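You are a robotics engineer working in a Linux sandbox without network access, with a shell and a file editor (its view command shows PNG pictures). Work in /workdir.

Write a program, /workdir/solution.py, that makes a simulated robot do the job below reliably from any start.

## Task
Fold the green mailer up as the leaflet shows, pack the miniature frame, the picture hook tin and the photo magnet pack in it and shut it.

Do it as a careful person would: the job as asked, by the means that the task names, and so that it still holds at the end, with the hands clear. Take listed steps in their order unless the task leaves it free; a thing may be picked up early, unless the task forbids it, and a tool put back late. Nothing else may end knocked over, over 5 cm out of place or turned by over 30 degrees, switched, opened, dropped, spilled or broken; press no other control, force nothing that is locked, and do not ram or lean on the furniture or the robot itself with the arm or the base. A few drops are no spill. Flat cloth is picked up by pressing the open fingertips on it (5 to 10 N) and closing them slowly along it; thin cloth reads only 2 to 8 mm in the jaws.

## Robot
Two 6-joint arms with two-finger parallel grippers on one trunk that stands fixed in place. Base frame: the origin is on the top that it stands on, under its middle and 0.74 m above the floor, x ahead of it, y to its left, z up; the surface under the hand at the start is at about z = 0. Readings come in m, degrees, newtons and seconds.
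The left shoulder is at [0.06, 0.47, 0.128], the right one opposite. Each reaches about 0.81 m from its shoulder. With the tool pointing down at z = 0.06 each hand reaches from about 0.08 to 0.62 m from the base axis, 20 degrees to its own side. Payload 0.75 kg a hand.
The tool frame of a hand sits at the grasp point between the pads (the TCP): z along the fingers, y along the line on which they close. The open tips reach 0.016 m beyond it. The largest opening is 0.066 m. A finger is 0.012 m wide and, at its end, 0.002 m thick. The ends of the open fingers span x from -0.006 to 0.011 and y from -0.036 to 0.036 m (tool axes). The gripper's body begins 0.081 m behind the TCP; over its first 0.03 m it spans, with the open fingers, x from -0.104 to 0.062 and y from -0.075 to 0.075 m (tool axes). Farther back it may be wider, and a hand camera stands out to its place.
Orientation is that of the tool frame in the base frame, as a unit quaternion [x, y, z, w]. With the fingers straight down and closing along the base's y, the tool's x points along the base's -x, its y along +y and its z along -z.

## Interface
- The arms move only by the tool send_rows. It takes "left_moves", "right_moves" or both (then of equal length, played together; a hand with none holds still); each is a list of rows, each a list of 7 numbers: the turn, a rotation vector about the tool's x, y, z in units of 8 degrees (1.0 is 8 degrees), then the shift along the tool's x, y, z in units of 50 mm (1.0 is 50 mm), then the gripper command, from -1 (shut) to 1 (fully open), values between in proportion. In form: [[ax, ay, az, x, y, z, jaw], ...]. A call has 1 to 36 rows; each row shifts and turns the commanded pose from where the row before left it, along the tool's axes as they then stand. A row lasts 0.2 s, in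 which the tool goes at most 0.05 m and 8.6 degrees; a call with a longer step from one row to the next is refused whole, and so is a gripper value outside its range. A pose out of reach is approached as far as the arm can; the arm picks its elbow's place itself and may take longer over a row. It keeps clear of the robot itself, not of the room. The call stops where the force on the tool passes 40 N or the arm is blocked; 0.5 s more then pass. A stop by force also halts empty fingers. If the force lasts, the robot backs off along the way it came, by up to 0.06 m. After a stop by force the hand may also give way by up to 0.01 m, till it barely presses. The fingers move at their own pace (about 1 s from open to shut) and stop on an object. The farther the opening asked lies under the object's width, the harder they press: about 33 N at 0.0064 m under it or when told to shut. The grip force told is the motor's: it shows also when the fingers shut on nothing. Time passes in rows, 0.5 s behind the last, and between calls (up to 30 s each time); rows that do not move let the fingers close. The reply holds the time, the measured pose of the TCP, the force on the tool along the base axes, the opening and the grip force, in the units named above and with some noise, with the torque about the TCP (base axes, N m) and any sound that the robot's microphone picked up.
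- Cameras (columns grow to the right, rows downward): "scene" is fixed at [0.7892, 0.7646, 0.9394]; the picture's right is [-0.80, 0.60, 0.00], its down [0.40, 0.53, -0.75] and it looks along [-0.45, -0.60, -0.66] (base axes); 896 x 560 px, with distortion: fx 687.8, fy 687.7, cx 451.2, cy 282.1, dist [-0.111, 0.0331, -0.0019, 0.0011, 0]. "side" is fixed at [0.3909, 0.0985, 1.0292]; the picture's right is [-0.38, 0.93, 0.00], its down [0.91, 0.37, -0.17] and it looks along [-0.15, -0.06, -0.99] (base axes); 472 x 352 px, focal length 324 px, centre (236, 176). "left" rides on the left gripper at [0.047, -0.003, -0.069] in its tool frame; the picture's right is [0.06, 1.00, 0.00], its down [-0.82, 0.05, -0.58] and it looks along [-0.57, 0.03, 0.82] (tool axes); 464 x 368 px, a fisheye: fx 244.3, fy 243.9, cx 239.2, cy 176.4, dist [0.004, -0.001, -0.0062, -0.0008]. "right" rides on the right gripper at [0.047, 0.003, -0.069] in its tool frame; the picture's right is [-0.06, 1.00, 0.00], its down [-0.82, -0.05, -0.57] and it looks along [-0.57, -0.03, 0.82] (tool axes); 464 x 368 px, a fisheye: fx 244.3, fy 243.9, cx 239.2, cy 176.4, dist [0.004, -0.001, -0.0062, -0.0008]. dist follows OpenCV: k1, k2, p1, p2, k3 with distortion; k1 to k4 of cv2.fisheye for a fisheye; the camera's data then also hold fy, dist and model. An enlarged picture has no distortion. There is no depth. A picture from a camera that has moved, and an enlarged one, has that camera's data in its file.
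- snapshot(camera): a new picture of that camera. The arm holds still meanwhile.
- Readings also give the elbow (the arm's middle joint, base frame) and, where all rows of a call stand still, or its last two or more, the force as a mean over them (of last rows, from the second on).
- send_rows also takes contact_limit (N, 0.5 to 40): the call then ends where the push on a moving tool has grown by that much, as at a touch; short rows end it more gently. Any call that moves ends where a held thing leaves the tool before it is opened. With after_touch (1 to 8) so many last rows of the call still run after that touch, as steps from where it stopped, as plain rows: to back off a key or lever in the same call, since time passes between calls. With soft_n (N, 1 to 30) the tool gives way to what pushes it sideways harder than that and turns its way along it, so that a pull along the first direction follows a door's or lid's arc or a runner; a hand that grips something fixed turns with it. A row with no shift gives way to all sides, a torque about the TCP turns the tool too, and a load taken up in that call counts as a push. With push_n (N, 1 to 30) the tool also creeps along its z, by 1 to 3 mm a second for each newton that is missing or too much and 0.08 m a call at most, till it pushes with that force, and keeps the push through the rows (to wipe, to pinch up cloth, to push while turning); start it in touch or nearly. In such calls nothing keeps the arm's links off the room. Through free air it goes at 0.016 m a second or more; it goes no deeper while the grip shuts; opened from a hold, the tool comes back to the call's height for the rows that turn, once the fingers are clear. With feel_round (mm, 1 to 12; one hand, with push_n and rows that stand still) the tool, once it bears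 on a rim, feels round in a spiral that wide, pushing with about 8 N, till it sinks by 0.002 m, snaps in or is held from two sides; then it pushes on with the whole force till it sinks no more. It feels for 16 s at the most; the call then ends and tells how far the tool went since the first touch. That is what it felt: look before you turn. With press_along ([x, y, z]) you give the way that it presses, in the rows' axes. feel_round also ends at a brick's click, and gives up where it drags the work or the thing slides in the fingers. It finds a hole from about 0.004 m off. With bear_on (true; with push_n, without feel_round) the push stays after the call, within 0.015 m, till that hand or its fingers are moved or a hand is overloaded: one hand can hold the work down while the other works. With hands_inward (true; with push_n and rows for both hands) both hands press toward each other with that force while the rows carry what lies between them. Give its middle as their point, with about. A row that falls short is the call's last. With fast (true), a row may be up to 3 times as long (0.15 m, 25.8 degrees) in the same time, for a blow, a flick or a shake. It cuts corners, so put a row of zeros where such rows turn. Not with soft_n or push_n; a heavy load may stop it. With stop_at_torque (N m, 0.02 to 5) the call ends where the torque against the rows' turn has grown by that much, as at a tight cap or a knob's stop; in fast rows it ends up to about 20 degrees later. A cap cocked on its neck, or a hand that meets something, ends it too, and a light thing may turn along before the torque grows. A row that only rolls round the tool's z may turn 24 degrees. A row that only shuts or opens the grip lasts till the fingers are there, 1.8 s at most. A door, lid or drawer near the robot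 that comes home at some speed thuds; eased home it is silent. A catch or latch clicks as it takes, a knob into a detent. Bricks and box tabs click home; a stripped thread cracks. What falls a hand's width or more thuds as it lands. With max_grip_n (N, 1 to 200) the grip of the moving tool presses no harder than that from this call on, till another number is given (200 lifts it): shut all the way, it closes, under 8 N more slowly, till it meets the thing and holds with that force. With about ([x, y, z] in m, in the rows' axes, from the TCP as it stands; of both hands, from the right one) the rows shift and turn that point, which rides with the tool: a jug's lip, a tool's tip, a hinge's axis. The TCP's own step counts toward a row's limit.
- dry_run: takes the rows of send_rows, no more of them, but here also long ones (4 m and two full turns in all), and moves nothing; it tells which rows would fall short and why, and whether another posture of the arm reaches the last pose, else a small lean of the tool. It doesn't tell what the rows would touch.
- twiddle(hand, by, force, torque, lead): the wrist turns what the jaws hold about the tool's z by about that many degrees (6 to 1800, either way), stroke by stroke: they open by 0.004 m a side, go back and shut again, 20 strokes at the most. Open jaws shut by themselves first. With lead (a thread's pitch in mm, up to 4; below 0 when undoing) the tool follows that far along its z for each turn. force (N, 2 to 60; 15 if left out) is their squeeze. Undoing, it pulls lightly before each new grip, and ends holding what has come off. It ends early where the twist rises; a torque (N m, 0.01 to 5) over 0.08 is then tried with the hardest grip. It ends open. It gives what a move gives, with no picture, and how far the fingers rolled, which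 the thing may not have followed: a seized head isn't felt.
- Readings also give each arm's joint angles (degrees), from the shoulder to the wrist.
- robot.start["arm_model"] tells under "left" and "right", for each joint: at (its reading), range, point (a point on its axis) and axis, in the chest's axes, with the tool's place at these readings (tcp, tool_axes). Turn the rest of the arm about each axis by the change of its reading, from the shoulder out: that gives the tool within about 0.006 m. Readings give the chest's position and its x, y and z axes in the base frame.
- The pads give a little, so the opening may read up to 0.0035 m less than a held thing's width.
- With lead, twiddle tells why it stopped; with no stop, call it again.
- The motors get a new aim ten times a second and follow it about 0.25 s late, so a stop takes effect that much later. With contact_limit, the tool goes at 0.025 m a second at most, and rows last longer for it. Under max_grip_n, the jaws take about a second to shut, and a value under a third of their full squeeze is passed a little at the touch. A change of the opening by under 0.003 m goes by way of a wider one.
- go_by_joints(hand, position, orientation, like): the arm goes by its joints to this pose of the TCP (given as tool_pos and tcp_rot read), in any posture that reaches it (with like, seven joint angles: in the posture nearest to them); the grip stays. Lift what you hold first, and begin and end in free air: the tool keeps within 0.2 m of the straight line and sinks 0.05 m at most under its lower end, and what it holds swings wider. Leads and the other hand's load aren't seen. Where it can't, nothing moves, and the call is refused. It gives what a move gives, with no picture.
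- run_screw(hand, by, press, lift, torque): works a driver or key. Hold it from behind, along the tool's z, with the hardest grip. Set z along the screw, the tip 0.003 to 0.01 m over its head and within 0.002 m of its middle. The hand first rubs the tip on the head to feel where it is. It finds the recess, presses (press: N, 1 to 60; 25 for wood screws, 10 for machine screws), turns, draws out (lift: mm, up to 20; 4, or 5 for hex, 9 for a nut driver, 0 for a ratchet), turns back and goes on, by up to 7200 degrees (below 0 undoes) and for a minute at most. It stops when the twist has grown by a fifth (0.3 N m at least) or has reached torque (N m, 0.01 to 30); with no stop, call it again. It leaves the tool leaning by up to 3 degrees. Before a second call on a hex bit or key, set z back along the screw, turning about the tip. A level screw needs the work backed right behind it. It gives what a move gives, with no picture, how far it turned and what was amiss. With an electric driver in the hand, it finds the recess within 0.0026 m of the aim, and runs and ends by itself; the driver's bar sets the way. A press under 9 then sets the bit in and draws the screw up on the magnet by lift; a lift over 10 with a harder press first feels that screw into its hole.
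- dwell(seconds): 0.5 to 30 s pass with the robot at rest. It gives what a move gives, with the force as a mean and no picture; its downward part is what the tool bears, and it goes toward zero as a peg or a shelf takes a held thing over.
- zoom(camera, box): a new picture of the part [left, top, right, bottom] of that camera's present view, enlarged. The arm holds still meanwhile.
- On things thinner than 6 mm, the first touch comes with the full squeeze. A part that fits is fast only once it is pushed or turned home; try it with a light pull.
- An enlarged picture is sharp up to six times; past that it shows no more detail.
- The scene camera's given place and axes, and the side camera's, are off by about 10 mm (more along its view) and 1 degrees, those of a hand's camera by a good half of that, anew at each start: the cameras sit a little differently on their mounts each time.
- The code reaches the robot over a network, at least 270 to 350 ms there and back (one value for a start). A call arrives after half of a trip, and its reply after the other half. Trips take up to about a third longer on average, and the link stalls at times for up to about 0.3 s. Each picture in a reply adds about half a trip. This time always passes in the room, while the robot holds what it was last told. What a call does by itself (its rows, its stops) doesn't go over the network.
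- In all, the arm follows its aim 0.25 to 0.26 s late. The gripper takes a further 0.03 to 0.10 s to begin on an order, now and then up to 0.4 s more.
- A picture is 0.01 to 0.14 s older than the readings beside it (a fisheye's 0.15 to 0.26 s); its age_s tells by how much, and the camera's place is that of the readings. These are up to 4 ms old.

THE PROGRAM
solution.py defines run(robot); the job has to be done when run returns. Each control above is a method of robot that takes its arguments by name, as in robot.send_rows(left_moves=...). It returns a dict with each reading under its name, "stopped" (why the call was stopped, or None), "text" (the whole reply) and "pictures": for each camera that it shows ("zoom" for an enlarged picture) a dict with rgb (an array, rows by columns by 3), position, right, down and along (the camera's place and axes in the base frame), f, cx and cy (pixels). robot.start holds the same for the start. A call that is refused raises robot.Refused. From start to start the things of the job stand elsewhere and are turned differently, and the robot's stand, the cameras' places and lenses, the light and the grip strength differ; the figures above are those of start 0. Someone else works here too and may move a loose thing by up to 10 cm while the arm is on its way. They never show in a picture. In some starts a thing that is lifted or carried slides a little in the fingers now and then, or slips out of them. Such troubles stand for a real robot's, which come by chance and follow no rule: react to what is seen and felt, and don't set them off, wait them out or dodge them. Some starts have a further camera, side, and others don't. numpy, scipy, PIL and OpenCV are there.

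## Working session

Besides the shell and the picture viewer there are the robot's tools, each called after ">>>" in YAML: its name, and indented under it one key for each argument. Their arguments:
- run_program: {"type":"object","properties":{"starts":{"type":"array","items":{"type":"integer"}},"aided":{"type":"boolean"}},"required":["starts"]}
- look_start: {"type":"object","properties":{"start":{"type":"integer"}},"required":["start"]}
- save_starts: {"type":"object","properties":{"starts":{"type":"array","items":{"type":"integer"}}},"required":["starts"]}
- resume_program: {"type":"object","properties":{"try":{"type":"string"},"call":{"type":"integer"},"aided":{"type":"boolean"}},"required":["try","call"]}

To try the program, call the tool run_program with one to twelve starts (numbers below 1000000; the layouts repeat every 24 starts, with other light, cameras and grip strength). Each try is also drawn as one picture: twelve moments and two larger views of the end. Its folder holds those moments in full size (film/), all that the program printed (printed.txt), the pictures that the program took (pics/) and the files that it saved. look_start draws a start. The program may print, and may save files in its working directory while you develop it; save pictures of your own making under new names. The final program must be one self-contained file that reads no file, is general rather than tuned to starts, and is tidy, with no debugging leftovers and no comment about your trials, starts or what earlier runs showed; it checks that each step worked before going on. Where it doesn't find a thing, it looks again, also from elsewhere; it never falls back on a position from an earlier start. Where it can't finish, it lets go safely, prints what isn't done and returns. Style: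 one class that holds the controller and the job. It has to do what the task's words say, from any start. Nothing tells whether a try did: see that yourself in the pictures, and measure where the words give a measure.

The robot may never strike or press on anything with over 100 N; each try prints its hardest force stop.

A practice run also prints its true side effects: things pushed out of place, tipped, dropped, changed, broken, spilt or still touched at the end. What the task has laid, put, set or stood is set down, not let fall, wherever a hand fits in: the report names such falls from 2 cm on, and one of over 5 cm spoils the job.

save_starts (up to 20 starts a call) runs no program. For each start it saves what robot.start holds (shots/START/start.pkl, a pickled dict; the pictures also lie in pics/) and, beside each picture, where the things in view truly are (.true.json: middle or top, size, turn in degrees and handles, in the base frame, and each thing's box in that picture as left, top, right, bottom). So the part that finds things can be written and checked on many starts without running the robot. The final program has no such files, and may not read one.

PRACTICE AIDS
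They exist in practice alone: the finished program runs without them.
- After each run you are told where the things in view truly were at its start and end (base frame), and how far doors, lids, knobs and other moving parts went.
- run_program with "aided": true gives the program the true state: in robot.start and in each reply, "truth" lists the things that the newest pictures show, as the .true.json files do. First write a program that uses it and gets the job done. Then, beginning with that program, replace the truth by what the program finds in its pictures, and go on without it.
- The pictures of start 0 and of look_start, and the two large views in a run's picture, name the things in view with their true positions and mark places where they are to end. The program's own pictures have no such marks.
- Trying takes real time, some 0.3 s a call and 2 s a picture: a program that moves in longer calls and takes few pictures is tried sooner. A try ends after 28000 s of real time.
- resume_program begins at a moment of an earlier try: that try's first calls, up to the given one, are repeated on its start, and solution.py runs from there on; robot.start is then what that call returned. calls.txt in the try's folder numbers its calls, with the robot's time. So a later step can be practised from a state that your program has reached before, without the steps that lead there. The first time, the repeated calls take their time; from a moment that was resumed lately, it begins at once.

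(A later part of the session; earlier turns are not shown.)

```bash
cd /workdir; sed -n 293,626p dev/src/d_job.py
```

```text
        self.move({'left': [on_ear(140, -34, 18, 2)] + [on_ear(128, -28, 22, 3)] * 3,
                   'right': [on_wall(143, 0.2), on_wall(128, 0, 15), self.pose((-60, -60, 90), tool(25, -132, roll)),
                             self.pose((-60, -220, 110), tool(10, -120, -120))]}, speed=120)
        self.move({'left': sweep(on_ear, [(128, -28, 22, 3), (95, -25, 22, 0)], 15)}, speed=100)
        self.move({'left': [on_ear(95, -25, 22, jaw=30)] * 4 + [on_ear(95, -25, 22, jaw=30, back_off=70)]}, speed=100)
        self.expect({'back': 90, 'back ear+': -25, 'back ear-': -30})
        self.move({'left': self.pose((-60, 290, 190), tool(40, 70, 180)),
                   'right': self.pose((60, -200, 130), tool(10, -45, -45))})
        self.swing_wrist('left', self.pose((-20, 280, 200), tool(25, 90)), False)
        self.look({'back': (90, 80, 100, 60), 'lid': (0, 10, -10), 'back ear+': (-25,), 'back ear-': (-30,)})
        self.expect({'wing+': 0.1, 'wing-': 0.1})

    def raise_front(self):
        """Push the front wall over from behind, so far past upright that it springs back to just short of that."""
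        holding = tool(35, 82)
        if self.angle('front') < 60 or not self.is_at(self.station(1)):
            self.slide(self.station(1))
        self.go({'right': self.pose((130, -60, 120), tool(10, 0), 60)})
        self.fly({'right': self.pose((130, 20, 100), tool(10, 0), 60)})
        self.press_down('left', (-28, 120), holding, over=40)
        self.look()
        behind = self.behind_flap((56.5, 30), 0, 183)

        def at(angle, radius=60, tilt=24, jaw=34, firm=1):
            force = rz(self.state[2]) @ self.wall_force(angle, radius, 1)
            return behind(angle, radius, tilt, jaw)._replace(force=firm * force)

        start = max(30, self.angle('front') - 14)
        turn = [row for row in ((60, 56, 20, 60, 1), (90, 56, 24, 50, 1), (120, 58, 24, 40, 1)) if row[0] > start]
        self.move({'right': [at(start, 90, 12, 60, 0)] + sweep(at, [(start, 58, 15, 60, 0), *turn])}, speed=100)
        self.move({'right': sweep(at, [turn[-1], (135, 58, 24, 36, 1), (147, 60, 24, 34, 1)])}, speed=50)
        self.move({'right': at(self.overfold)}, speed=5)
        self.call('dwell', seconds=3)
        self.move({'right': sweep(at, [(147, 60, 24, 34, 0.5), (140, 56, 24, 36, 0.2), (85, 55, 24, 50, 0),
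                                       (70, 55, 24, 50, 0), (70, 90, 12, 50, 0)], 15)})
        self.expect({'front': 87, 'front ear+': -12, 'front ear-': -12})
        self.rise('right', 120)
        self.rise('left', 130)
        self.look({'front': (87, 76, 100, 50), 'front ear+': (-12, -30), 'front ear-': (-12, -30)})
        self.overfold += np.clip(88 - self.angle('front'), 0, 5)

    # The sides

    def fold_ear(self, side, way):
        """Fold in an ear of the front (way 1) or back (way -1) wall: sweep it round, then squeeze it to the wall."""
        hand, wall = HAND_AT[side], 'front' if way > 0 else 'back'
        ear = f'{wall} ear{SUFFIX[side]}'
        lean = np.tan(np.radians(90 - self.angle(wall)))

        def at(inward, outward, z, jaw=OPEN, firm=0, leaning=1):
            tilt = np.interp(z, [16, 30], [50, 55]) if way > 0 else np.interp(outward, [-16, 24], [73, 56])
            point = (way * (56.5 - inward + leaning * lean * z), side * (90 + outward), z)
            force = firm * unit([-way * outward, -side * inward, 0])
            return self.pose(point, tool(tilt, 90 * side, 90), jaw, -way * side, force)

        if not self.is_at(self.station(side)):
            raise RuntimeError('the box was pushed out of place')
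        self.fly({hand: [at(30, 130, 100), at(12, 90, 40)]})
        if self.angle(ear) < 15:
            self.fly({hand: at(12, 60, 24)})
            self.move({hand: [at(12, 22, 18), at(36, 28, 16), at(52, 34, 16, 48, 0.3), at(66, 34, 18, 40, 0.5),
                              at(74, 27, 23, 36, 0.5)]}, speed=80)
            self.fly({hand: [at(50, 45, 24), at(44, 68, 28)]})
        self.fly({hand: at(-24, 67, 26)})
        self.move({hand: [at(-25, 38, 18), at(-5, 38, 17), at(12, 34, 17, firm=0.3), at(26, 25, 21, firm=0.6)]},
                  speed=80)
        if self.trailing(hand) > 12:
            self.fly({hand: [at(-20, 35, 24), at(-24, 75, 34), at(12, 90, 60)]}, speed=80)
            self.look({ear: (15, 40, -10)})
            return
        self.move({hand: [at(34, 12, 28, firm=0.8), at(37, -2, 35, firm=1), at(36, -16, 41, firm=1),
                          at(32, -27, 44, firm=1)]}, speed=80)
        self.move({hand: [at(20, -27, 44, 40, 0, 0.6), at(8, -27, 44, 16, 0, 0.3),
                          at(1.5 - 1.5 * way, -27, 44, 0, 0, 0)]}, speed=40, hold=2)
        squeezed = self.opening(hand) > TWO_LAYERS
        self.fly({hand: [at(23, -27, 44, 20, 0, 0), *(at(43, y, 44, 40, 0, 0) for y in (-27, -27, -3, 45)),
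                         at(43, 90, 60, OPEN, 0, 0)]}, speed=100)
        self.check_fold(ear, squeezed, wall)

    def check_fold(self, flap, squeezed, parent):
        """A flap that the jaws have felt against its parent stands square to it; any other has to be looked for."""
        guesses = {parent: (self.angle(parent),)}
        if squeezed:
            self.expect({flap: 90})
        else:
            guesses[flap] = (10, 45, 90, -30)
        self.look(guesses)

    def station(self, side):
        """Where the box stands while a side is made; it stays at the second place to be packed and shut."""
        return np.array([277 - 20 * self.mirrored, -118, 0] if side > 0 else [min(280, self.table_edge - 65), 5, 0])

    def hold_for(self, side):
        """Bring the box to a side's station and have the other hand hold it.

        The right hand stands on the base, where it also keeps the lid from leaning in; the left one pinches the
        finished side.
        """
        if side > 0:
            self.keep_at(self.station(side))
            if not self.holder:
                holding = tool(15, -60, 180)
                self.go({'right': self.pose((20, -60, 140), holding)})
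                self.fly({'right': self.pose((15, -46, 40), holding)})
                self.press_down('right', (-9, -46), holding, over=25)
        else:
            if not self.holder:
                self.clamp('left', (14, 90), tool(0, 90), 30, 22)
            self.carry()

    def clamp(self, hand, spot, axes, jaw, height, ahead=0):
        """Hold the box by a wall; coming down `ahead` of it keeps the hand from brushing the flap of the lid."""
        def at(z, jaw, ahead=0):
            return self.pose((spot[0] + ahead, spot[1], z), axes, jaw)

        self.go({hand: at(115, jaw, ahead)})
        self.look()
        self.fly({hand: at(84, jaw, ahead)})
        self.fly({hand: at(84, jaw)})
        self.move({hand: at(height, jaw)}, speed=100)
        self.insist(hand, [at(height, 0)], hold=3, steady=True)
        self.move({hand: at(height, 0)._replace(force=-6 * UP)}, steady=True)
        self.hold_on(hand, 6)

    def fold_ears(self, side):
        hand = HAND_AT[side]
        self.limits.update(front=(77, 99), back=(77, 102))
        self.hold_for(side)
        self.swing_wrist(hand, self.pose((70, 200 * side, 150), tool(55, 90 * side, 90), OPEN), True)
        self.look()
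        for way, wall in ((1, 'front'), (-1, 'back')):
            self.fold_in(f'{wall} ear{SUFFIX[side]}', lambda: self.fold_ear(side, way))
        self.move({hand: self.pose((0, 230 * side, 170), tool(40, 90 * side, 90), OPEN)})
        self.swing_wrist(hand, self.pose((0, 230 * side, 150), tool(10, 90 * side, 90 - 90 * side), OPEN), False)

    @staticmethod
    def side_point(angle, along, share=0.51, most=90):
        """Y and Z of a point along a side's inner wall when that points an angle above the outward level."""
        outer = min(most, share * angle)
        parts = ((71.1, outer), (6.9, (outer + angle) / 2), (along, angle))
        return [93.2, 1.5] + sum(length * np.array([cos(slope), sin(slope)]) for length, slope in parts)

    def side_pose(self, side, y, z, tilt, jaw=OPEN, finger=1, press=0):
        """The hand astride a side, with its outer (finger 1) or inner (finger -1) fingertip at a Y and Z."""
        return self.pose((14, side * y, z), tool(tilt, 90 * side, 90 - 90 * side), jaw, finger * side, -press * UP)

    def crease_side(self, side):
        """Get a finger under a flat side and bend it well up, so that it stays raised."""
        hand, sign, at = HAND_AT[side], SUFFIX[side], partial(self.side_pose, side)
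        if side > 0 or self.angle('outer-') > 10:
            self.lift_flap(hand, [name + sign for name in ('outer', 'top', 'inner')], (8, 93.2 * side), 90 * side,
                           lambda slope, less: self.side_point(slope, 71.3 - less) - [93.2, 0])
        else:
            self.look()
            self.fly({hand: [at(252, 110, 20), at(252, 30, 30), at(252, 9, 30)]})
            holder = other, held = self.holder
            tipping, pivot = rotation(10 * side * rz(self.state[2])[:, 0]), self.to_base((0, -95 * side, 0))
            tipped = Pose(pivot + tipping @ (held.tip - pivot), tipping @ held.axes, 0, -2 * UP)
            self.move({other: tipped}, spin=12, steady=True)
            self.move({hand: at(232, 9, 30)}, speed=60)
            self.move({hand: [at(*self.side_point(angle, 64), 30) for angle in (14, 26)], other: [tipped, held]},
                      speed=80, spin=12, steady=True)
            self.holder = holder
            self.move({hand: [at(*self.side_point(45, 60), 27), at(*self.side_point(70, 56), 27)]}, speed=100)
        self.move({hand: [at(*self.side_point(angle, 50), 27) for angle in range(85, 135, 15)]}, speed=100)
        self.fly({hand: [at(*self.side_point(100, 50), 27), at(*self.side_point(70, 50), 27), at(200, 130, 27),
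                         at(225, 140, 27, finger=-1)]})
        self.look({'outer' + sign: (35, 20, 0), 'top' + sign: (12,), 'inner' + sign: (12,)})

    def roll_side(self, side):
        """Raise a side, roll its inner wall down over the ears, and press its tabs into the slots."""
        hand, sign, at = HAND_AT[side], SUFFIX[side], partial(self.side_pose, side)

        def over(angle, along, tilt):
            return at(*self.side_point(angle, along, 0.7, 84) + [3 * sin(angle), -3 * cos(angle)], tilt, finger=-1)

        self.hold_for(side)
        if self.angle('top' + sign) < 35:
            self.fold_in('outer' + sign, lambda: self.crease_side(side), 20)
            self.move({hand: [at(220, 80, 30, finger=-1)] + [over(angle, 56, 30) for angle in range(45, 140, 15)]},
                      speed=100)
            self.move({hand: [over(150, 56, 28), over(165, 55, 25), over(180, 54, 22)]}, speed=50)
        else:
            self.go({hand: at(200, 130, 40)})
            self.look()
            self.fly({hand: at(170, 50, 52)})
            self.move({hand: [at(135, 52, 46), at(104, 54, 32), over(180, 54, 22)]}, speed=50)
        self.expect({'outer' + sign: 47, 'top' + sign: 52, 'inner' + sign: 30})
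        self.move({hand: [over(195, 54, 19), over(210, 54, 16)]}, speed=40)
        self.insist(hand, [at(97, z, tilt, jaw, press=2) for z, tilt, jaw in
                           ((28, 12, 52), (20, 10, 44), (17, 8, 36), (17, 6, 30))], speed=30)
        if self.here(hand).tip[2] > 40:
            raise RuntimeError('the inner wall of a side did not go down')
        self.move({hand: at(97, 17, 4, 26, press=1)})
        heard = self.insist(hand, [at(90, 17, 2, 0)], hold=6)
        for jaw, z, press in ((7, 11, 10), (8, 8, 10), (9, 5, 10), (10, 5, 12)):
            if 'click' in heard:
                break
            heard = self.move({hand: at(90, z, 2, jaw, 0, press)}, hold=5)[1]
        if 'click' not in heard:
            raise RuntimeError('the tabs of a side did not click home')
        z = self.here(hand).tip[2]
        self.move({hand: at(90, z, -3, 9, 0, 3)}, steady=True)
        self.insist(hand, [at(90, z, -3, 0, 0, 3)], hold=2, steady=True)
        self.expect({'outer' + sign: 90, 'top' + sign: 82, 'inner' + sign: 98, 'front ear' + sign: 90,
                     'back ear' + sign: 90}, for_good=True)
        self.let_go()
        self.hold_on(hand, 3)

    def let_go(self):
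        """Take the holding hand off the mailer, to its own side."""
        if self.holder:
            hand = self.holder[0]
            point = self.to_mailer(self.goal[hand].tip)
            jaw = 26 if point[2] > 20 or abs(point[1]) > 70 else 0
            axes = rz(-self.state[2]) @ self.goal[hand].axes
            self.move({hand: self.shifted(hand, 0 * UP, jaw)}, hold=2, steady=True)
            self.fly({hand: self.shifted(hand, (88 - point[2]) * UP)})
            clear = self.shifted(hand, (34, 0, 0) if point[0] > 45 else (0, 0, 20))
            self.fly({hand: [clear, clear, self.pose((max(30, point[0] + 34), 220 * SIDE[hand], 150), axes, jaw)]})

    def carry(self):
        """Draw the box to its second station by the wall that is held, unless it is there."""
        self.look()
        box, goal, hand = self.state[:3].copy(), self.station(-1), self.holder[0]
        if not self.is_at(goal):
            here = self.here(hand)
            self.move({hand: [Pose(self.to_base(self.to_mailer(here.tip), stage), rz(stage[2] - box[2]) @ here.axes, 0,
                                   -3 * UP) for stage in np.linspace(box, goal, 4)[1:]]}, speed=100)
            self.state[:3] = goal
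            self.hold_on(hand, 7)
            self.look()
        if not self.is_at(goal):
            raise RuntimeError('the box did not follow the hand')

    def clamp_front(self, hand):
        if not self.holder or self.holder[0] != hand:
            self.let_go()
            self.clamp(hand, (56.5, 50 * SIDE[hand]), tool(0, 0, 90 - 90 * SIDE[hand]), 24, 38, 34)

    def free_box(self):
        """Leave the box standing free at its second station."""
        self.let_go()
        self.look()
        if not self.is_at(self.station(-1)):
            self.clamp_front('left' if self.to_base((56.5, 0, 0))[1] > 0 else 'right')
            self.carry()
            self.let_go()

    # Packing

    def grasps(self, name, place):
        """Tool axes that straddle a thing's width, best first: away from the shoulder and clear of the box."""
        away = bearing(place - LEFT_SHOULDER)
        length, width, _ = THINGS[name]
        turns = wrap(place[2] - away + np.array([0, 180])) if length > width else range(-150, 151, 30)

        def worth(axes):
            poses = [Pose(np.r_[place[:2], z], axes) for z in (10, 110)]
            joints = np.array([inverse('left', pose.tip, axes) for pose in poses]) - self.offsets('left')
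            spare = min((joints - JOINT_LOW).min(), (JOINT_HIGH - joints).min())
            return min(15, self.clearance(poses[0])) - 20 * max(0, 4 - spare) - 99 * (np.ptp(joints[:, 5]) > 90)

        leans = ((12, 0), (20, 0), (12, -6), (12, 6), (20, -6), (20, 6), (12, -12), (12, 12), (30, 0))
        return sorted((tool(tilt, away + turn + skew, -90) for turn in sorted(turns, key=abs) for tilt, skew in leans),
                      key=lambda axes: -round(worth(axes) / 5))

    def go_round(self, pose):
        """Take the left hand to a pose by a way that passes the lid at a distance."""
        ends = [self.goal['left'], pose]
        if min(self.to_mailer(end.tip)[0] for end in ends) < 0:
            for end in ends:
                x, y, z = self.to_mailer(end.tip)
                if y < 215:
                    self.go({'left': end._replace(tip=self.to_base((x, 235, z)))})
        self.go({'left': pose})

    def visit(self, name, place):
        """Bring the left hand over the place where a thing seems to lie; returns its place, if it is there."""
        for _ in range(3):
            if place is None:
                break
            try:
                self.go_round(Pose(np.r_[place[:2], 110], self.grasps(name, place)[0], OPEN))
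            except RuntimeError:
                break
            over, place = place, self.find_thing(self.hand_view('left'), name, place, 110, 1)
            if place is not None and np.linalg.norm((place - over)[:2]) < 15:
                return place
        return None

    def locate(self, name):
        """Bring the left hand over a thing and return its place, looking from elsewhere if it isn't seen."""
        middle = np.array([190., 340, 0])
        for lookout in (None, *LOOKOUTS):
            if lookout:
                toward, distance = lookout
                self.go_round(Pose(LEFT_SHOULDER + rz(toward) @ [distance, 0, 260], tool(10, toward, -90), OPEN))
            view = self.hand_view('left') if lookout else self.scene_view(middle, 330)
            place = self.visit(name, self.find_thing(view, name, middle, 270, 2))
            if place is not None:
                return place
        raise RuntimeError(f'the {name} was not found')

    def holds(self, name):
        return THINGS[name][1] - 8 < self.opening('left') < OPEN - 3

    def pack(self, name):
        """Take a thing from where it lies and set it down in the box; if that fails, it is put back."""
        self.free_box()
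        self.park('right')
        if name in self.brought and self.lies_in_box(name):
            return
        place = self.locate(name)

        def at(z, jaw):
            return Pose(np.r_[place[:2], z], axes, jaw)

        for axes in self.grasps(name, place)[:12]:
            if self.can_follow('left', [at(110, OPEN), at(4, OPEN)]):
                break
        else:
            raise RuntimeError(f'the {name} lies out of reach')
        self.go({'left': at(110, OPEN)})
        self.fly({'left': at(45, OPEN)})
        place = self.find_thing(self.hand_view('left'), name, place, 14, 1)
        if place is None:
            raise RuntimeError(f'the {name} is no longer under the hand')
        self.fly({'left': at(32, OPEN)}, speed=80)
        if self.move({'left': at(10, OPEN)}, speed=80)[0] or self.here('left').tip[2] > 16:
            raise RuntimeError(f'the fingers did not get round the {name}')
        self.move({'left': at(10, 0)}, hold=2)
        try:
            self.fly({'left': at(105, 0)})
```

```bash
cd /workdir; cat dev/src/c_move.py; sed -n 1,60p dev/src/b_see.py
```

```text
    # The mailer's frame

    def to_base(self, point, box=None):
        box = self.state if box is None else box
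        return rz(box[2]) @ point + [box[0], box[1], 0]

    def to_mailer(self, point):
        return rz(-self.state[2]) @ (point - [self.state[0], self.state[1], 0])

    def pose(self, point, axes, jaw=0, finger=0, force=(0, 0, 0), box=None):
        """A pose given in the mailer's frame; with `finger` 1 or -1, that fingertip is the one at the point."""
        turn = rz((self.state if box is None else box)[2])
        axes = turn @ axes
        return Pose(self.to_base(point, box) - axes[:, 1] * finger * jaw / 2, axes, jaw, turn @ force)

    def shifted(self, hand, shift, jaw=None):
        """The hand's present goal, shifted in the mailer's frame and without force."""
        goal = self.goal[hand]
        return Pose(goal.tip + rz(self.state[2]) @ shift, goal.axes, goal.jaw if jaw is None else jaw)

    # The arms

    def call(self, control, **arguments):
        try:
            reply = getattr(self.robot, control)(**(mirror(arguments) if self.mirrored else arguments))
        except self.robot.Refused as refusal:
            raise RuntimeError(f'a move was refused ({refusal})') from refusal
        if self.mirrored:
            reply = mirror(reply)
        if 'time' in reply:
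            self.reading = reply
        return reply

    def read(self, hand):
        axes = Rotation.from_quat(self.reading[hand + '_tcp_rot']).as_matrix()
        return 1000 * np.array(self.reading[hand + '_tool_pos']) + TIP * axes[:, 2], axes

    def read_joints(self, hand):
        return inverse(hand, *self.read(hand), near=np.delete(self.reading[hand + '_joint angles'], 2))

    def offsets(self, hand):
        return self.state[ERRORS[hand]][:6]

    def joints(self, hand):
        return self.read_joints(hand) + self.offsets(hand)

    def here(self, hand):
        """Where the hand truly is."""
        return Pose(*forward(hand, self.joints(hand))[:2], self.goal[hand].jaw)

    def trailing(self, hand):
        return np.linalg.norm(self.here(hand).tip - self.goal[hand].tip)

    def opening(self, hand):
        return 1000 * self.reading[hand + '_gripper_width']

    def settle(self, hand):
        """Work out, from where a free hand has come to rest, the command that holds it there."""
        self.sent[hand] = forward(hand, self.read_joints(hand) - lag(self.joints(hand), self.way[hand]))[:2]

    def anchor(self, hand):
        """Take the hand's present place as its goal, as after a stop."""
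        self.goal[hand], self.aimed[hand], self.way[hand] = self.here(hand), self.joints(hand), np.zeros(6)
        self.settle(hand)

    def check_reach(self, hand, path):
        joints = self.aimed[hand]
        for pose in path:
            joints = inverse(hand, pose.tip, pose.axes, joints)
            if (joints < JOINT_LOW).any() or (joints > JOINT_HIGH).any():
                raise RuntimeError(f'the {hand} arm cannot reach a pose')

    def can_follow(self, hand, path):
        """Ask the robot whether a hand gets through some poses without meeting the robot's own body."""
        sent, rows = self.sent[hand], []
        for pose in path:
            command = forward(hand, inverse(hand, pose.tip, pose.axes) - self.offsets(hand))[:2]
            rows += self.rows_to({hand: command}, {hand: pose.jaw})[hand]
        self.sent[hand] = sent
        return 'short' not in self.call('dry_run', **{hand + '_moves': rows})['text']

    def command_for(self, hand, pose, steady):
        """The command that brings the soft arm to a pose and makes it exert the pose's force."""
        joints = inverse(hand, pose.tip, pose.axes, self.aimed[hand])
        if not steady:
            self.way[hand] = np.clip(self.way[hand] + (joints - self.aimed[hand]) / 0.08, -1, 1)
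        self.aimed[hand] = joints
        _, _, points, lines = forward(hand, joints)
        wind_up = np.degrees((lines * np.cross(pose.tip - points, pose.force)).sum(1) / JOINT_STIFFNESS)
        return forward(hand, joints - self.offsets(hand) - lag(joints, self.way[hand]) + wind_up)[:2]

    def rows_to(self, commands, jaws):
        """The same number of rows for each hand, from the last commands to new ones."""
        steps = {}
        for hand, (tip, axes) in commands.items():
            old_tip, old_axes = self.sent[hand]
            steps[hand] = (tip - old_tip - TIP * (axes - old_axes)[:, 2], turn_between(old_axes, axes))
        count = 1 + int(max(max(np.linalg.norm(shift) / 49.5, np.linalg.norm(turn) / 8.48)
                            for shift, turn in steps.values()))
        rows = {}
        for hand, (shift, turn) in steps.items():
            stages = [self.sent[hand][1] @ rotation(turn * i / count) for i in range(count)]
            rows[hand] = [np.r_[turn / 8 / count, axes.T @ shift / 50 / count, 2 * jaws[hand] / OPEN - 1].tolist()
                          for axes in stages]
            self.sent[hand] = commands[hand]
        return rows

    def move(self, paths, speed=180, spin=36, hold=0, steady=False):
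        """Take hands through lists of poses, in step. A holding hand leans against the other hand's force.

        `steady` leaves the allowance for joint friction as it is, which keeps a fingertip on the table.
        """
        paths = {hand: path if isinstance(path, list) else [path] for hand, path in paths.items()}
        for hand, path in paths.items():
            self.check_reach(hand, path)
        if self.holder and self.holder[0] in paths:
            self.holder = None
        holding = self.holder and self.holder[0]
        if holding:
            held = self.holder[1]
            paths[holding] = [held._replace(force=held.force - 0.6 * pose.force * [1, 1, 0])
                              for pose in paths[OTHER[holding]]]
        rows = {hand: [] for hand in paths}
        for index in range(max(map(len, paths.values()))):
            legs = {hand: (self.goal[hand], path[min(index, len(path) - 1)]) for hand, path in paths.items()}
            turns = {hand: turn_between(start.axes, end.axes) for hand, (start, end) in legs.items()}
            seconds = max(max(np.linalg.norm(end.tip - start.tip) / speed, np.linalg.norm(turns[hand]) / spin)
                          for hand, (start, end) in legs.items())
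            for part in np.linspace(0, 1, max(1, int(np.ceil(seconds / 0.2 - 1e-6))) + 1)[1:]:
                commands = {}
                for hand, (start, end) in legs.items():
                    between = Pose(start.tip + part * (end.tip - start.tip), start.axes @ rotation(part * turns[hand]),
                                   end.jaw, start.force + part * (end.force - start.force))
                    commands[hand] = self.command_for(hand, between, steady or hand == holding)
                for hand, more in self.rows_to(commands, {hand: end.jaw for hand, (_, end) in legs.items()}).items():
                    rows[hand] += more
            self.goal.update({hand: end for hand, (_, end) in legs.items()})
        return self.play({hand: some + [[0.] * 6 + some[-1][6:]] * hold for hand, some in rows.items()})

    def play(self, rows):
        """Send rows. Returns why they stopped, if they did, and all that the robot told."""
        told = ''
        for first in range(0, max(map(len, rows.values())), 36):
            try:
                reply = self.call('send_rows', **{hand + '_moves': rows[hand][first:first + 36] for hand in rows})
            except RuntimeError:
                for hand in rows:
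                    self.anchor(hand)
                raise
            told += reply['text']
            if reply['stopped'] or 'out of reach' in reply['text']:
                for hand in HANDS:
                    self.anchor(hand)
                return reply['stopped'] or 'out of reach', told
        return '', told

    def insist(self, hand, path, **options):
        """A move that goes on where card slipping out of the jaws has stopped it."""
        heard = ''
        for _ in range(3):
            stopped, told = self.move({hand: path}, **options)
            heard += told
            if 'held thing' not in stopped:
                break
            path = path[-1:]
        return heard

    def fly(self, paths, **options):
        """A move that ends in free air."""
        if not self.move(paths, **options)[0]:
            for hand in paths:
                self.settle(hand)

    def go(self, goals):
        """A long move in free air: the fingertips go straight while the wrists turn as their joints would."""
        paths = {}
        for hand, goal in goals.items():
            start, end = self.aimed[hand], inverse(hand, goal.tip, goal.axes)
            if start[4] < 0:
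                end = flip_wrist(end)
            parts = np.linspace(0, 1, int(abs(end - start).max() / 25) + 2)[1:]
            tip = self.goal[hand].tip
            paths[hand] = [Pose(tip + part * (goal.tip - tip), forward(hand, start + part * (end - start))[1], goal.jaw)
                           for part in parts]
        self.fly(paths, speed=220, spin=42)

    def swing_wrist(self, hand, pose, flipped):
        """Go by the joints to a pose, with the wrist bent the usual or the other way."""
        joints = inverse(hand, pose.tip, pose.axes)
        if flipped:
            joints = flip_wrist(joints)
        tip, axes = forward(hand, joints - self.offsets(hand))[:2]
        target = {'position': ((tip - TIP * axes[:, 2]) / 1000).tolist(), 'like': np.insert(joints, 2, 0).tolist(),
                  'orientation': Rotation.from_matrix(axes).as_quat().tolist()}
        for _ in range(3):
            with suppress(RuntimeError):
                self.call('go_by_joints', hand=hand, **target)
                self.anchor(hand)
                return
            self.fly({hand: self.shifted(hand, (0, 35 * SIDE[hand], 20))})
        raise RuntimeError(f'the {hand} wrist found no way round')

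    def land(self, poses, force):
        """Lower fingertips till they press on what lies under them."""
        self.move({hand: pose._replace(force=-force * UP) for hand, pose in poses.items()}, speed=40, hold=1)
        for hand in poses:
            goal = self.goal[hand]
            self.goal[hand] = goal._replace(tip=np.r_[goal.tip[:2], self.here(hand).tip[2]])

    def hold_on(self, hand, force):
        """From now on the hand holds the mailer down where it is."""
        self.holder = (hand, self.goal[hand]._replace(force=-force * UP))

    def press_down(self, hand, spot, axes, force=10, over=50):
        """Hold the mailer down with a fingertip."""
        self.fly({hand: self.pose((*spot, over), axes)})
        self.move({hand: self.pose((*spot, 14), axes)})
        self.land({hand: self.pose((*spot, 5), axes)}, 7)
        self.hold_on(hand, force)

    def rise(self, hand, height):
        first = self.shifted(hand, 25 * UP)
        self.fly({hand: [first, first._replace(tip=np.r_[first.tip[:2], height])]})

    def park(self, *hands):
        """Take hands out of the way and out of the scene camera's sight of the mailer."""
        poses = {hand: Pose(np.array([265, 450 * SIDE[hand], 220]), tool(0, 90), OPEN) for hand in hands}
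        poses = {hand: pose for hand, pose in poses.items() if np.linalg.norm(pose.tip - self.goal[hand].tip) > 15}
        for hand, pose in poses.items():
            if self.aimed[hand][4] < 0:
                self.swing_wrist(hand, pose._replace(tip=pose.tip - (0, 60 * SIDE[hand], 0)), False)
        if poses:
            self.go(poses)

class MailerPacker:
    """The controller of the two arms, the sight, and the job."""

    def __init__(self, robot):
        self.robot = robot
        self.state = np.zeros(STATE_SIZE)
        self.limits = dict.fromkeys(CREASE, (-75, 170))
        self.table_edge = None
        self.holder = None
        self.overfold = 152
        self.brought = set()
        self.mounts, self.goal, self.sent, self.aimed, self.way = {}, {}, {}, {}, {}
        self.mirrored = self.reading = self.scene = None
        self.take_view(False)

    def take_view(self, mirrored):
        """From now on see the room and the robot as they are, or else in a mirror, with left for right."""
        self.mirrored = mirrored
        self.reading = mirror(self.robot.start) if mirrored else self.robot.start
        pictures = self.reading['pictures']
        self.scene = pictures['scene']
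        for hand in HANDS:
            tip, axes = self.read(hand)
            place, sight = self.placed(pictures[hand])
            self.mounts[hand] = (axes.T @ (place - tip), axes.T @ sight)
        self.call('dwell', seconds=0.5)
        for hand in HANDS:
            self.goal[hand] = Pose(*self.read(hand), OPEN)
            self.anchor(hand)

    # Pictures

    @staticmethod
    def placed(picture):
        return 1000 * np.array(picture['position']), np.array([picture[k] for k in ('right', 'down', 'along')]).T

    def view_of(self, name, picture):
        """A picture without distortion, sorted into colours, with what places its camera."""
        rgb, focal, centre = picture['rgb'], picture['f'], np.array([picture['cx'], picture['cy']])
        if picture.get('model'):
            lens = np.array([[focal, 0, centre[0] - 0.5], [0, picture['fy'], centre[1] - 0.5], [0, 0, 1]])
            fisheye = picture['model'] == 'fisheye'
            size = (660, 480) if fisheye else rgb.shape[1::-1]
            centre = np.array(size) / 2
            plain = np.array([[focal, 0, centre[0] - 0.5], [0, focal, centre[1] - 0.5], [0, 0, 1]])
            make_maps = (cv2.fisheye if fisheye else cv2).initUndistortRectifyMap
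            maps = make_maps(lens, np.array(picture['dist']), np.eye(3), plain, size, cv2.CV_32FC1)
            rgb = cv2.remap(rgb, *maps, cv2.INTER_CUBIC)
        view = {'name': name, 'focal': focal, 'centre': centre, 'size': np.array(rgb.shape[1::-1]), **colours(rgb)}
        view['rgb'] = rgb  #DEV
        if name in HANDS:
            view['joints'] = self.read_joints(name)
        self.mask_robot(view)
        return view

    def mask_robot(self, view):
        """The robot mirrors the table's colour here and there, so nothing counts as wood where it stands."""
        camera = self.camera(view, self.state)
        parts = [block((-50, 50), (-50, 50), (0, 80))]
        for hand in HANDS:
```

```bash
cd /workdir; sed -n 60,389p dev/src/b_see.py
```

```text
        for hand in HANDS:
            tip, axes, points, _ = forward(hand, self.joints(hand))
            gap = self.opening(hand) / 2
            finger = np.vstack([block((-9, 9), (gap - 4, gap + 6), (3, 3)),
                                block((-30, 30), (gap, gap + 30), (-65, -65))])
            parts += [part @ axes.T + tip for part in (finger, finger * [1, -1, 1], *HAND_BODY)]
            parts.append(np.vstack([point + block(*[(-28, 28)] * 3) for point in points[2:4]]))
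        for part in parts:
            pixels, depths = self.project(view, camera, part)
            if depths.min() > 5:
                for colour in ('wood', 'white'):
                    cv2.fillConvexPoly(view[colour], cv2.convexHull(np.int32(pixels)), 0)

    def hand_view(self, hand):
        return self.view_of(hand, self.call('snapshot', camera=hand)['pictures'][hand])

    def scene_view(self, middle, radius):
        """The scene camera's enlarged view of a ball."""
        place, axes = self.placed(self.scene)
        offset = (middle - place) @ axes
        pixel = self.scene['f'] * offset[:2] / offset[2] + [self.scene['cx'], self.scene['cy']]
        half = self.scene['f'] * radius / offset[2] * np.array([1.3, 0.85])
        size = np.array(self.scene['rgb'].shape[1::-1])
        box = [*np.clip(pixel - half, 0, size - 40), *np.clip(pixel + half, 40, size)]
        if self.mirrored:
            box[0], box[2] = size[0] - box[2], size[0] - box[0]
        reply = self.call('zoom', camera='scene', box=[int(edge) for edge in box])
        return self.view_of('scene', reply['pictures']['zoom'])

    def camera(self, view, state, slack=np.zeros(6)):
        """Where a view's camera truly is, and its twists for each of its errors and for the view's own slack."""
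        errors = state[ERRORS[view['name']]]
        if view['name'] in HANDS:
            tip, carrier, points, lines = forward(view['name'], view['joints'] + errors[:6])
            twists = [turning(points, lines)]
            place, axes = self.mounts[view['name']]
        else:
            tip, carrier, twists = np.zeros(3), np.eye(3), []
            place, axes = self.placed(self.scene)
        place = tip + carrier @ (place + errors[-6:-3]) + slack[:3]
        axes = rotation(slack[3:]) @ carrier @ rotation(errors[-3:]) @ axes
        for ways in (carrier.T, np.eye(3)):
            twists += [shifting(ways), turning(place, ways)]
        return Camera(place, axes, np.vstack(twists))

    @staticmethod
    def project(view, camera, points):
        """Pixels and depths of points."""
        offsets = (points - camera.place) @ camera.axes
        depths = np.maximum(offsets[..., 2], 1)
        return view['focal'] * offsets[..., :2] / depths[..., None] + view['centre'], depths

    def overhead(self, view, camera, image, middle, half, cell, height=0):
        """An image of a view laid onto a level square: rows run along y, columns along x."""
        steps = np.arange(-half, half + cell / 2, cell)
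        x, y = np.meshgrid(middle[0] + steps, middle[1] + steps)
        return sample(image, self.project(view, camera, np.dstack([x, y, np.full_like(x, height)]))[0])

    # The model of the card

    def visible_edges(self, view, camera, state):
        """The edge points where the view should show green card end: their panels, and places in the blank."""
        panels = fold(state)
        axes, origins = panels[0][EDGE_PANELS], panels[1][EDGE_PANELS]
        sight = unit(np.einsum('nji,nj->ni', axes, camera.place - origins) - EDGE_POINTS)
        flat = EDGE_POINTS + 1.5 * np.sign(sight[:, 2:]) * UP
        points, outward = apply(axes, flat) + origins, apply(axes, EDGE_OUTWARD)
        pixels, depths = self.project(view, camera, points)
        keep = np.flatnonzero((abs(pixels - view['size'] / 2) < view['size'] / 2 - 4).all(1) & (depths > 30)
                              & (abs(sight[:, 2]) > 0.15))
        points, outward, pixels, scale = points[keep], outward[keep], pixels[keep], view['focal'] / depths[keep]
        along = self.project(view, camera, points + np.cross(axes[keep, :, 2], outward))[0] - pixels
        normals = unit(along[:, ::-1] * [1, -1])
        across = ((self.project(view, camera, points + outward)[0] - pixels) * normals).sum(1)[:, None]
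        inside, outside = points - 2 * outward, points + outward * np.maximum(3, 3 / (abs(across) + 0.01))
        hidden = card_distance(panels, camera.place, inside) < np.linalg.norm(inside - camera.place, axis=1) - 4
        clear = np.isinf(card_distance(panels, camera.place, outside))
        cut_shows = EDGE_IS_CUT[keep] & (3 * scale * (sight * EDGE_OUTWARD)[keep].sum(1) > 1.5)
        spaced = keep % np.ceil(0.6 / (np.linalg.norm(along, axis=1) + 0.01)) == 0
        edges = {'panels': EDGE_PANELS[keep], 'flat': flat[keep], 'pixels': pixels, 'scale': scale, 'clear': clear,
                 'normals': normals * np.sign(across)}
        return {key: value[spaced & ~hidden & (clear | cut_shows)] for key, value in edges.items()}

    def match_edges(self, view, camera, state, reach):
        """Pair each visible edge point with the nearest place across it where green gives way to wood or cut card."""
        edges = self.visible_edges(view, camera, state)
        if not len(edges['flat']):
            return None
        limit = np.clip(reach * edges['scale'], 3, 45)[:, None]
        steps = np.arange(-int(limit.max()) - 4, int(limit.max()) + 5)
        lines = edges['pixels'][:, None] + steps[:, None] * edges['normals'][:, None]
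        card, wood, tint = (sample(view[name], lines) for name in ('card', 'wood', 'tint'))
        ends = card[:, :-6] * card[:, 1:-5] * np.max([wood[:, 4:-2], wood[:, 5:-1], wood[:, 6:]], axis=0) > 0.4
        nearness = ends * (limit + 1 - abs(steps[3:-3]))
        halfway = steps[1:] - 0.5
        drop = np.maximum(-np.diff(tint), 0) ** 2 * (abs(halfway - steps[3:-3][nearness.argmax(1), None]) < 3.5)
        offsets = (drop * halfway).sum(1) / (drop.sum(1) + 1e-6)
        found = nearness.max(1) > 0
        middle, gap = len(steps) // 2, 4
        wrong = (wood[:, middle - gap] > 0.5) | (edges['clear'] & (card[:, middle:middle + gap + 1].min(1) > 0.5))
        edges['pixels'] = edges['pixels'] + offsets[:, None] * edges['normals']
        close = found & (abs(offsets) < 1 + edges['scale'])
        return {key: value[found] for key, value in edges.items()} | {'hits': close.sum(), 'misses': wrong.sum()}

    def linearise(self, view, camera, state, match, reach):
        """Weighted misfits of a view's matched edges, and how they change with the mailer and with the camera."""
        axes, origins = fold(state)
        points = apply(axes[match['panels']], match['flat']) + origins[match['panels']]
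        pixels, depths = self.project(view, camera, points)
        normals = match['normals']
        misfits = ((pixels - match['pixels']) * normals).sum(1)
        slopes = np.c_[view['focal'] * normals, -((pixels - view['centre']) * normals).sum(1)] / depths[:, None]
        slopes = slopes @ camera.axes.T
        wrenches = np.c_[slopes, np.cross(points, slopes)]
        whole = np.vstack([shifting(np.eye(3)[:2]), turning(origins[:1], UP[None])])
        creases = turning(apply(axes, CREASE_POINTS) + origins, apply(axes, CREASE_AXES))[1:]
        change = np.c_[wrenches @ whole.T, wrenches @ creases.T * CARRIED_BY[match['panels']],
                       -wrenches @ camera.twists.T]
        noise = np.hypot(0.5, 0.4 * match['scale'])
        weights = 0.5 / noise / np.hypot(1, misfits / np.maximum(1.2 * noise, 0.3 * reach * match['scale']))
        return misfits * weights, change * weights[:, None]

    def fit(self, views, start, prior, spread, reaches=(16, 10, 6, 3, 2), fixed=0):
        """Fit the state, followed by six numbers of slack for each view, to the views' edges.

        The first `fixed` views keep the matches that they have.
        """
        state = start.copy()
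        slack_spreads = [[0.8] * 3 + [0.25] * 3 if view['name'] in HANDS else [0.2] * 3 + [0.01] * 3 for view in views]
        stiffness = (np.concatenate([spread, *slack_spreads]) + 1e-4) ** -2
        prior = np.r_[prior[:STATE_SIZE], np.zeros(6 * len(views))]
        for reach in reaches:
            for rematch in (True, False):
                normal, pull = np.diag(stiffness), stiffness * (prior - state)
                for index, view in enumerate(views):
                    slack = STATE_SIZE + 6 * index + np.arange(6)
                    camera = self.camera(view, state, state[slack])
                    if rematch and index >= fixed:
                        view['match'] = self.match_edges(view, camera, state, reach)
                    if view['match']:
                        misfits, change = self.linearise(view, camera, state, view['match'], reach)
                        columns = np.r_[:CREASES.stop, ERRORS[view['name']], slack]
                        normal[np.ix_(columns, columns)] += change.T @ change
                        pull[columns] -= change.T @ misfits
                state += np.linalg.solve(normal, pull)
                state[CREASES] = np.clip(state[CREASES], *zip(*self.limits.values()))
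        matches = [view['match'] for view in views[fixed:] if view['match']]
        return Fit(state, sum(match['hits'] for match in matches), sum(match['misses'] for match in matches),
                   sum(self.stray(view, state) for view in views[fixed:]))

    def stray(self, view, state):
        """How many spots of a view are green where the model has no card, or wood where it has."""
        camera = self.camera(view, state)
        card, wood = (view[colour][5::10, 5::10].ravel() > 0.7 for colour in ('card', 'wood'))
        pixels = np.dstack(np.meshgrid(*(np.arange(5, size, 10) + 0.5 for size in view['size']))).reshape(-1, 2)
        sights = np.c_[(pixels - view['centre']) / view['focal'], np.ones(len(pixels))] @ camera.axes.T
        covered = np.isfinite(card_distance(fold(state), camera.place, camera.place + sights))
        return (card & ~covered).sum() + (wood & covered).sum()

    def search(self, view, state, distance, turns):
        """The x, y and yaw, within a distance and some turns of the state's, where the card best covers the green."""
        camera, cell, half = self.camera(view, state), 4, 340
        evidence = self.overhead(view, camera, view['card'] - view['wood'], state, half + distance, cell)
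        steps = np.arange(-distance, distance + 1, cell)
        far = np.hypot(*np.meshgrid(steps, steps))
        best = (-np.inf, None)
        for turn in turns:
            trial = state.copy()
            trial[2] += turn
            shadow = np.zeros((2 * half // cell + 1,) * 2, np.float32)
            for outline, axes, origin in zip(OUTLINES, *fold(trial)):
                sights = np.c_[outline, np.full(len(outline), 1.5)] @ axes.T + origin - camera.place
                points = camera.place[:2] + sights[:, :2] * camera.place[2] / -sights[:, 2:] - state[:2]
                cv2.fillPoly(shadow, [np.int32((points + half) / cell * 16)], 1, shift=4)
            scores = cv2.matchTemplate(evidence, shadow, cv2.TM_CCORR) - 0.3 * far - 0.3 * abs(turn)
            _, score, _, (column, row) = cv2.minMaxLoc(scores)
            if score > best[0]:
                best = (score, trial[:3] + [steps[column], steps[row], 0])
        return best[1]

    @staticmethod
    def merit(fit):
        return fit.hits - fit.misses - fit.stray

    @staticmethod
    def sound(fit):
        return fit.hits >= 30 and fit.misses < 0.25 * fit.hits

    def track(self, views, guesses):
        """The best fit of the mailer to some views, tried from each of the guessed angles of its creases."""
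        spread = np.zeros(STATE_SIZE)
        spread[:3] = 15, 15, 5
        for name, (low, high) in self.limits.items():
            spread[CREASE[name]] = 3 * (abs(self.angle(name)) > 0.01 and low < high)
        start = np.r_[self.state, np.zeros(6 * len(views))]

        def improve(best, changes, margin=2):
            state = (start if best is None else best.state).copy()
            state[list(changes)] = list(changes.values())
            free = spread.copy()
            free[[index for index in changes if index >= CREASES.start]] = 12
            fit = self.fit(views, state, state, free)
            return fit if best is None or self.merit(fit) > self.merit(best) + margin else best

        def column(rank):
            return {CREASE[name]: angles[min(rank, len(angles) - 1)] for name, angles in guesses.items()}

        spread[list(column(0))] = 12
        best = improve(None, column(0))
        if views[0]['name'] == 'scene' and best.misses > 0.1 * best.hits:
            widest = 180 if best.misses > best.hits and self.angle('back') < 30 else 30
            place = self.search(views[0], best.state, 140, np.arange(-widest, widest + 1, 5))
            best = improve(best, dict(enumerate(place)))
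        for rank in range(1, max(map(len, guesses.values()), default=0)):
            best = improve(best, column(rank))
        for name, angles in guesses.items():
            for angle in angles if len(guesses) > 1 else ():
                if abs(angle - best.state[CREASE[name]]) > 10:
                    best = improve(best, {CREASE[name]: angle})
        for name, (low, high) in self.limits.items():
            for change in (-15, 15, -40, 40):
                angle = best.state[CREASE[name]] + change
                if best.misses > 0.2 * best.hits and low < angle < high:
                    best = improve(best, {CREASE[name]: angle}, 12)
        return best

    def look(self, guesses=None):
        """Find the mailer's place and creases anew; `guesses` lists likely angles of the creases that have moved."""
        spread_out = self.angle('back') < 45
        views = [self.scene_view(self.to_base((-70, 0, 0) if spread_out else (0, 0, 60)), 330)]
        for hand in HANDS:
            view = {'name': hand, 'joints': self.read_joints(hand), 'focal': 240, 'centre': np.array([320, 220]),
                    'size': np.array([640, 440])}
            in_sight = self.visible_edges(view, self.camera(view, self.state), self.state)['flat']
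            if len(in_sight) > 25 and not (self.holder and self.holder[0] == hand):
                views.append(self.hand_view(hand))
        best = self.track(views, guesses or {})
        if best.hits < 30 or best.misses > 0.5 * best.hits:
            raise RuntimeError('the mailer was lost from sight')
        self.state[:CREASES.stop] = best.state[:CREASES.stop]
        self.state[2] = wrap(self.state[2])

    def angle(self, crease):
        return self.state[CREASE[crease]]

    def expect(self, angles, for_good=False):
        for name, angle in angles.items():
            self.state[CREASE[name]] = angle
            if for_good:
                self.limits[name] = angle, angle

    def clearance(self, pose):
        """How near the open hand comes to the mailer in a pose."""
        axes, origins = fold(self.state)
        points = (apply(axes[EDGE_PANELS], EDGE_POINTS) + origins[EDGE_PANELS] - pose.tip) @ pose.axes
        return min(np.linalg.norm(points - np.clip(points, part.min(0), part.max(0)), axis=1).min()
                   for part in (*HAND_BODY, OPEN_FINGERS))

    # Calibration, the table and the things

    def calibrate(self, views, state, fixed, reaches=(30, 20, 12, 7, 4, 2)):
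        """Fit the flat blank's place and the errors of the arms and cameras to all views of it."""
        spread = np.r_[50, 50, 10, np.zeros(len(CREASE)), ERROR_SPREAD]
        prior = np.r_[state[:3], np.zeros(STATE_SIZE - 3)]
        return self.fit(views, state, prior, spread, reaches, fixed)

    def add_view(self, views, state, view):
        """Take one more view of the flat blank into the calibration, if it fits; returns the new state."""
        start = np.r_[state, np.zeros(6)]
        best = self.calibrate(views + [view], start, len(views))
        if best.misses > 0.05 * best.hits or not self.sound(best):
            match = view['match']
            seen = self.search(view, start, 120, np.arange(-12, 13, 3))
            place, turn = self.camera(view, start).place, start[2] - seen[2]
            start[-6:] = *(rz(turn) @ (place - [*seen[:2], 0]) + [*start[:2], 0] - place), 0, 0, turn
            other = self.calibrate(views + [view], start, len(views))
            best, view['match'] = (other, view['match']) if self.merit(other) > self.merit(best) else (best, match)
        if not self.sound(best):
            return state
        views.append(view)
        return best.state

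    def find_table_edge(self, views):
        """The x of the table's front edge: the step from light to dark that lies in the same place in all views."""
        steps, total = np.arange(-400, 401, 2), 0
        for view in views:
            camera = self.camera(view, self.state)
            light, wood = (self.overhead(view, camera, view[name], (400, 0), 400, 2) for name in ('light', 'wood'))
            usable = (wood[:, :-4] > 0.9) & (light[:, 4:] > 3.5)
            drop = np.clip(light[:, :-4] - light[:, 4:], -0.25, 0.25) * usable
            total = total + drop.sum(0)
        places = 400 + steps[2:-2]
        return float(places[np.argmax(total * (abs(places - 400) < 130))])

    def find_thing(self, view, name, middle, distance, cell, top=THING_TOP):
        """The place and yaw of a thing near a point, or None: its rim has to stand out on all four sides."""
        length, width, colour = THINGS[name]
        camera, half = self.camera(view, self.state), 60
        foreign = sum(view[other] for other in ('red', 'blue') if other != colour)
        own, foreign = (self.overhead(view, camera, image, middle, half + distance, cell, top)
                        for image in (view[colour], foreign))
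        corners = np.array([(1, 1), (1, -1), (-1, -1), (-1, 1)])
        if length == width:
            corners = np.c_[cos(np.arange(0, 360, 15)), sin(np.arange(0, 360, 15))]
        foot = (camera.place[:2] - middle[:2]) * THING_HEIGHT / camera.place[2]
        bearings = bearing(np.meshgrid(*[np.arange(-half, half + 1, cell)] * 2))
        x, y = np.meshgrid(*(centre + np.arange(-distance, distance + 1, cell) for centre in middle[:2]))
        away = np.hypot(x - LEFT_SHOULDER[0], y - LEFT_SHOULDER[1])
        on_table = (x > -40) & (x < self.table_edge + 10) & (away > 125) & (away < 560)

        def shape(yaw, grown, with_sides=True):
            face = corners * [length / 2 + grown, width / 2 + grown] @ rz(yaw)[:2, :2].T
            hull = cv2.convexHull(np.int32((np.vstack([face, face + foot * with_sides]) + half) / cell * 16))
            return cv2.fillConvexPoly(np.zeros(bearings.shape, np.float32), hull, 1, shift=4)

        def mean(image, part):
            return cv2.matchTemplate(image, part / part.sum(), cv2.TM_CCORR)

        best = (0.42, None)
        for yaw in np.arange(0, 180, 2 * cell) if length > width else [0]:
            body = shape(yaw, -cell / 2)
            rim, around = body - shape(yaw, -6, False), shape(yaw, 8) - body
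            sides = [abs(wrap(bearings - yaw - way)) < 45 for way in (0, 90, 180, 270)]
            contrasts = [mean(own, rim * side) - mean(own, around * side) for side in sides]
            scores = np.minimum(2.5 * np.min(contrasts, axis=0), np.mean(contrasts, axis=0)) - 2 * mean(foreign, body)
            _, score, _, spot = cv2.minMaxLoc(scores * on_table)
            if score > best[0]:
                best = (score, np.r_[middle[:2] + np.array(spot) * cell - distance, yaw])
        self.score = best[0]  #DEV
        return best[1]
```

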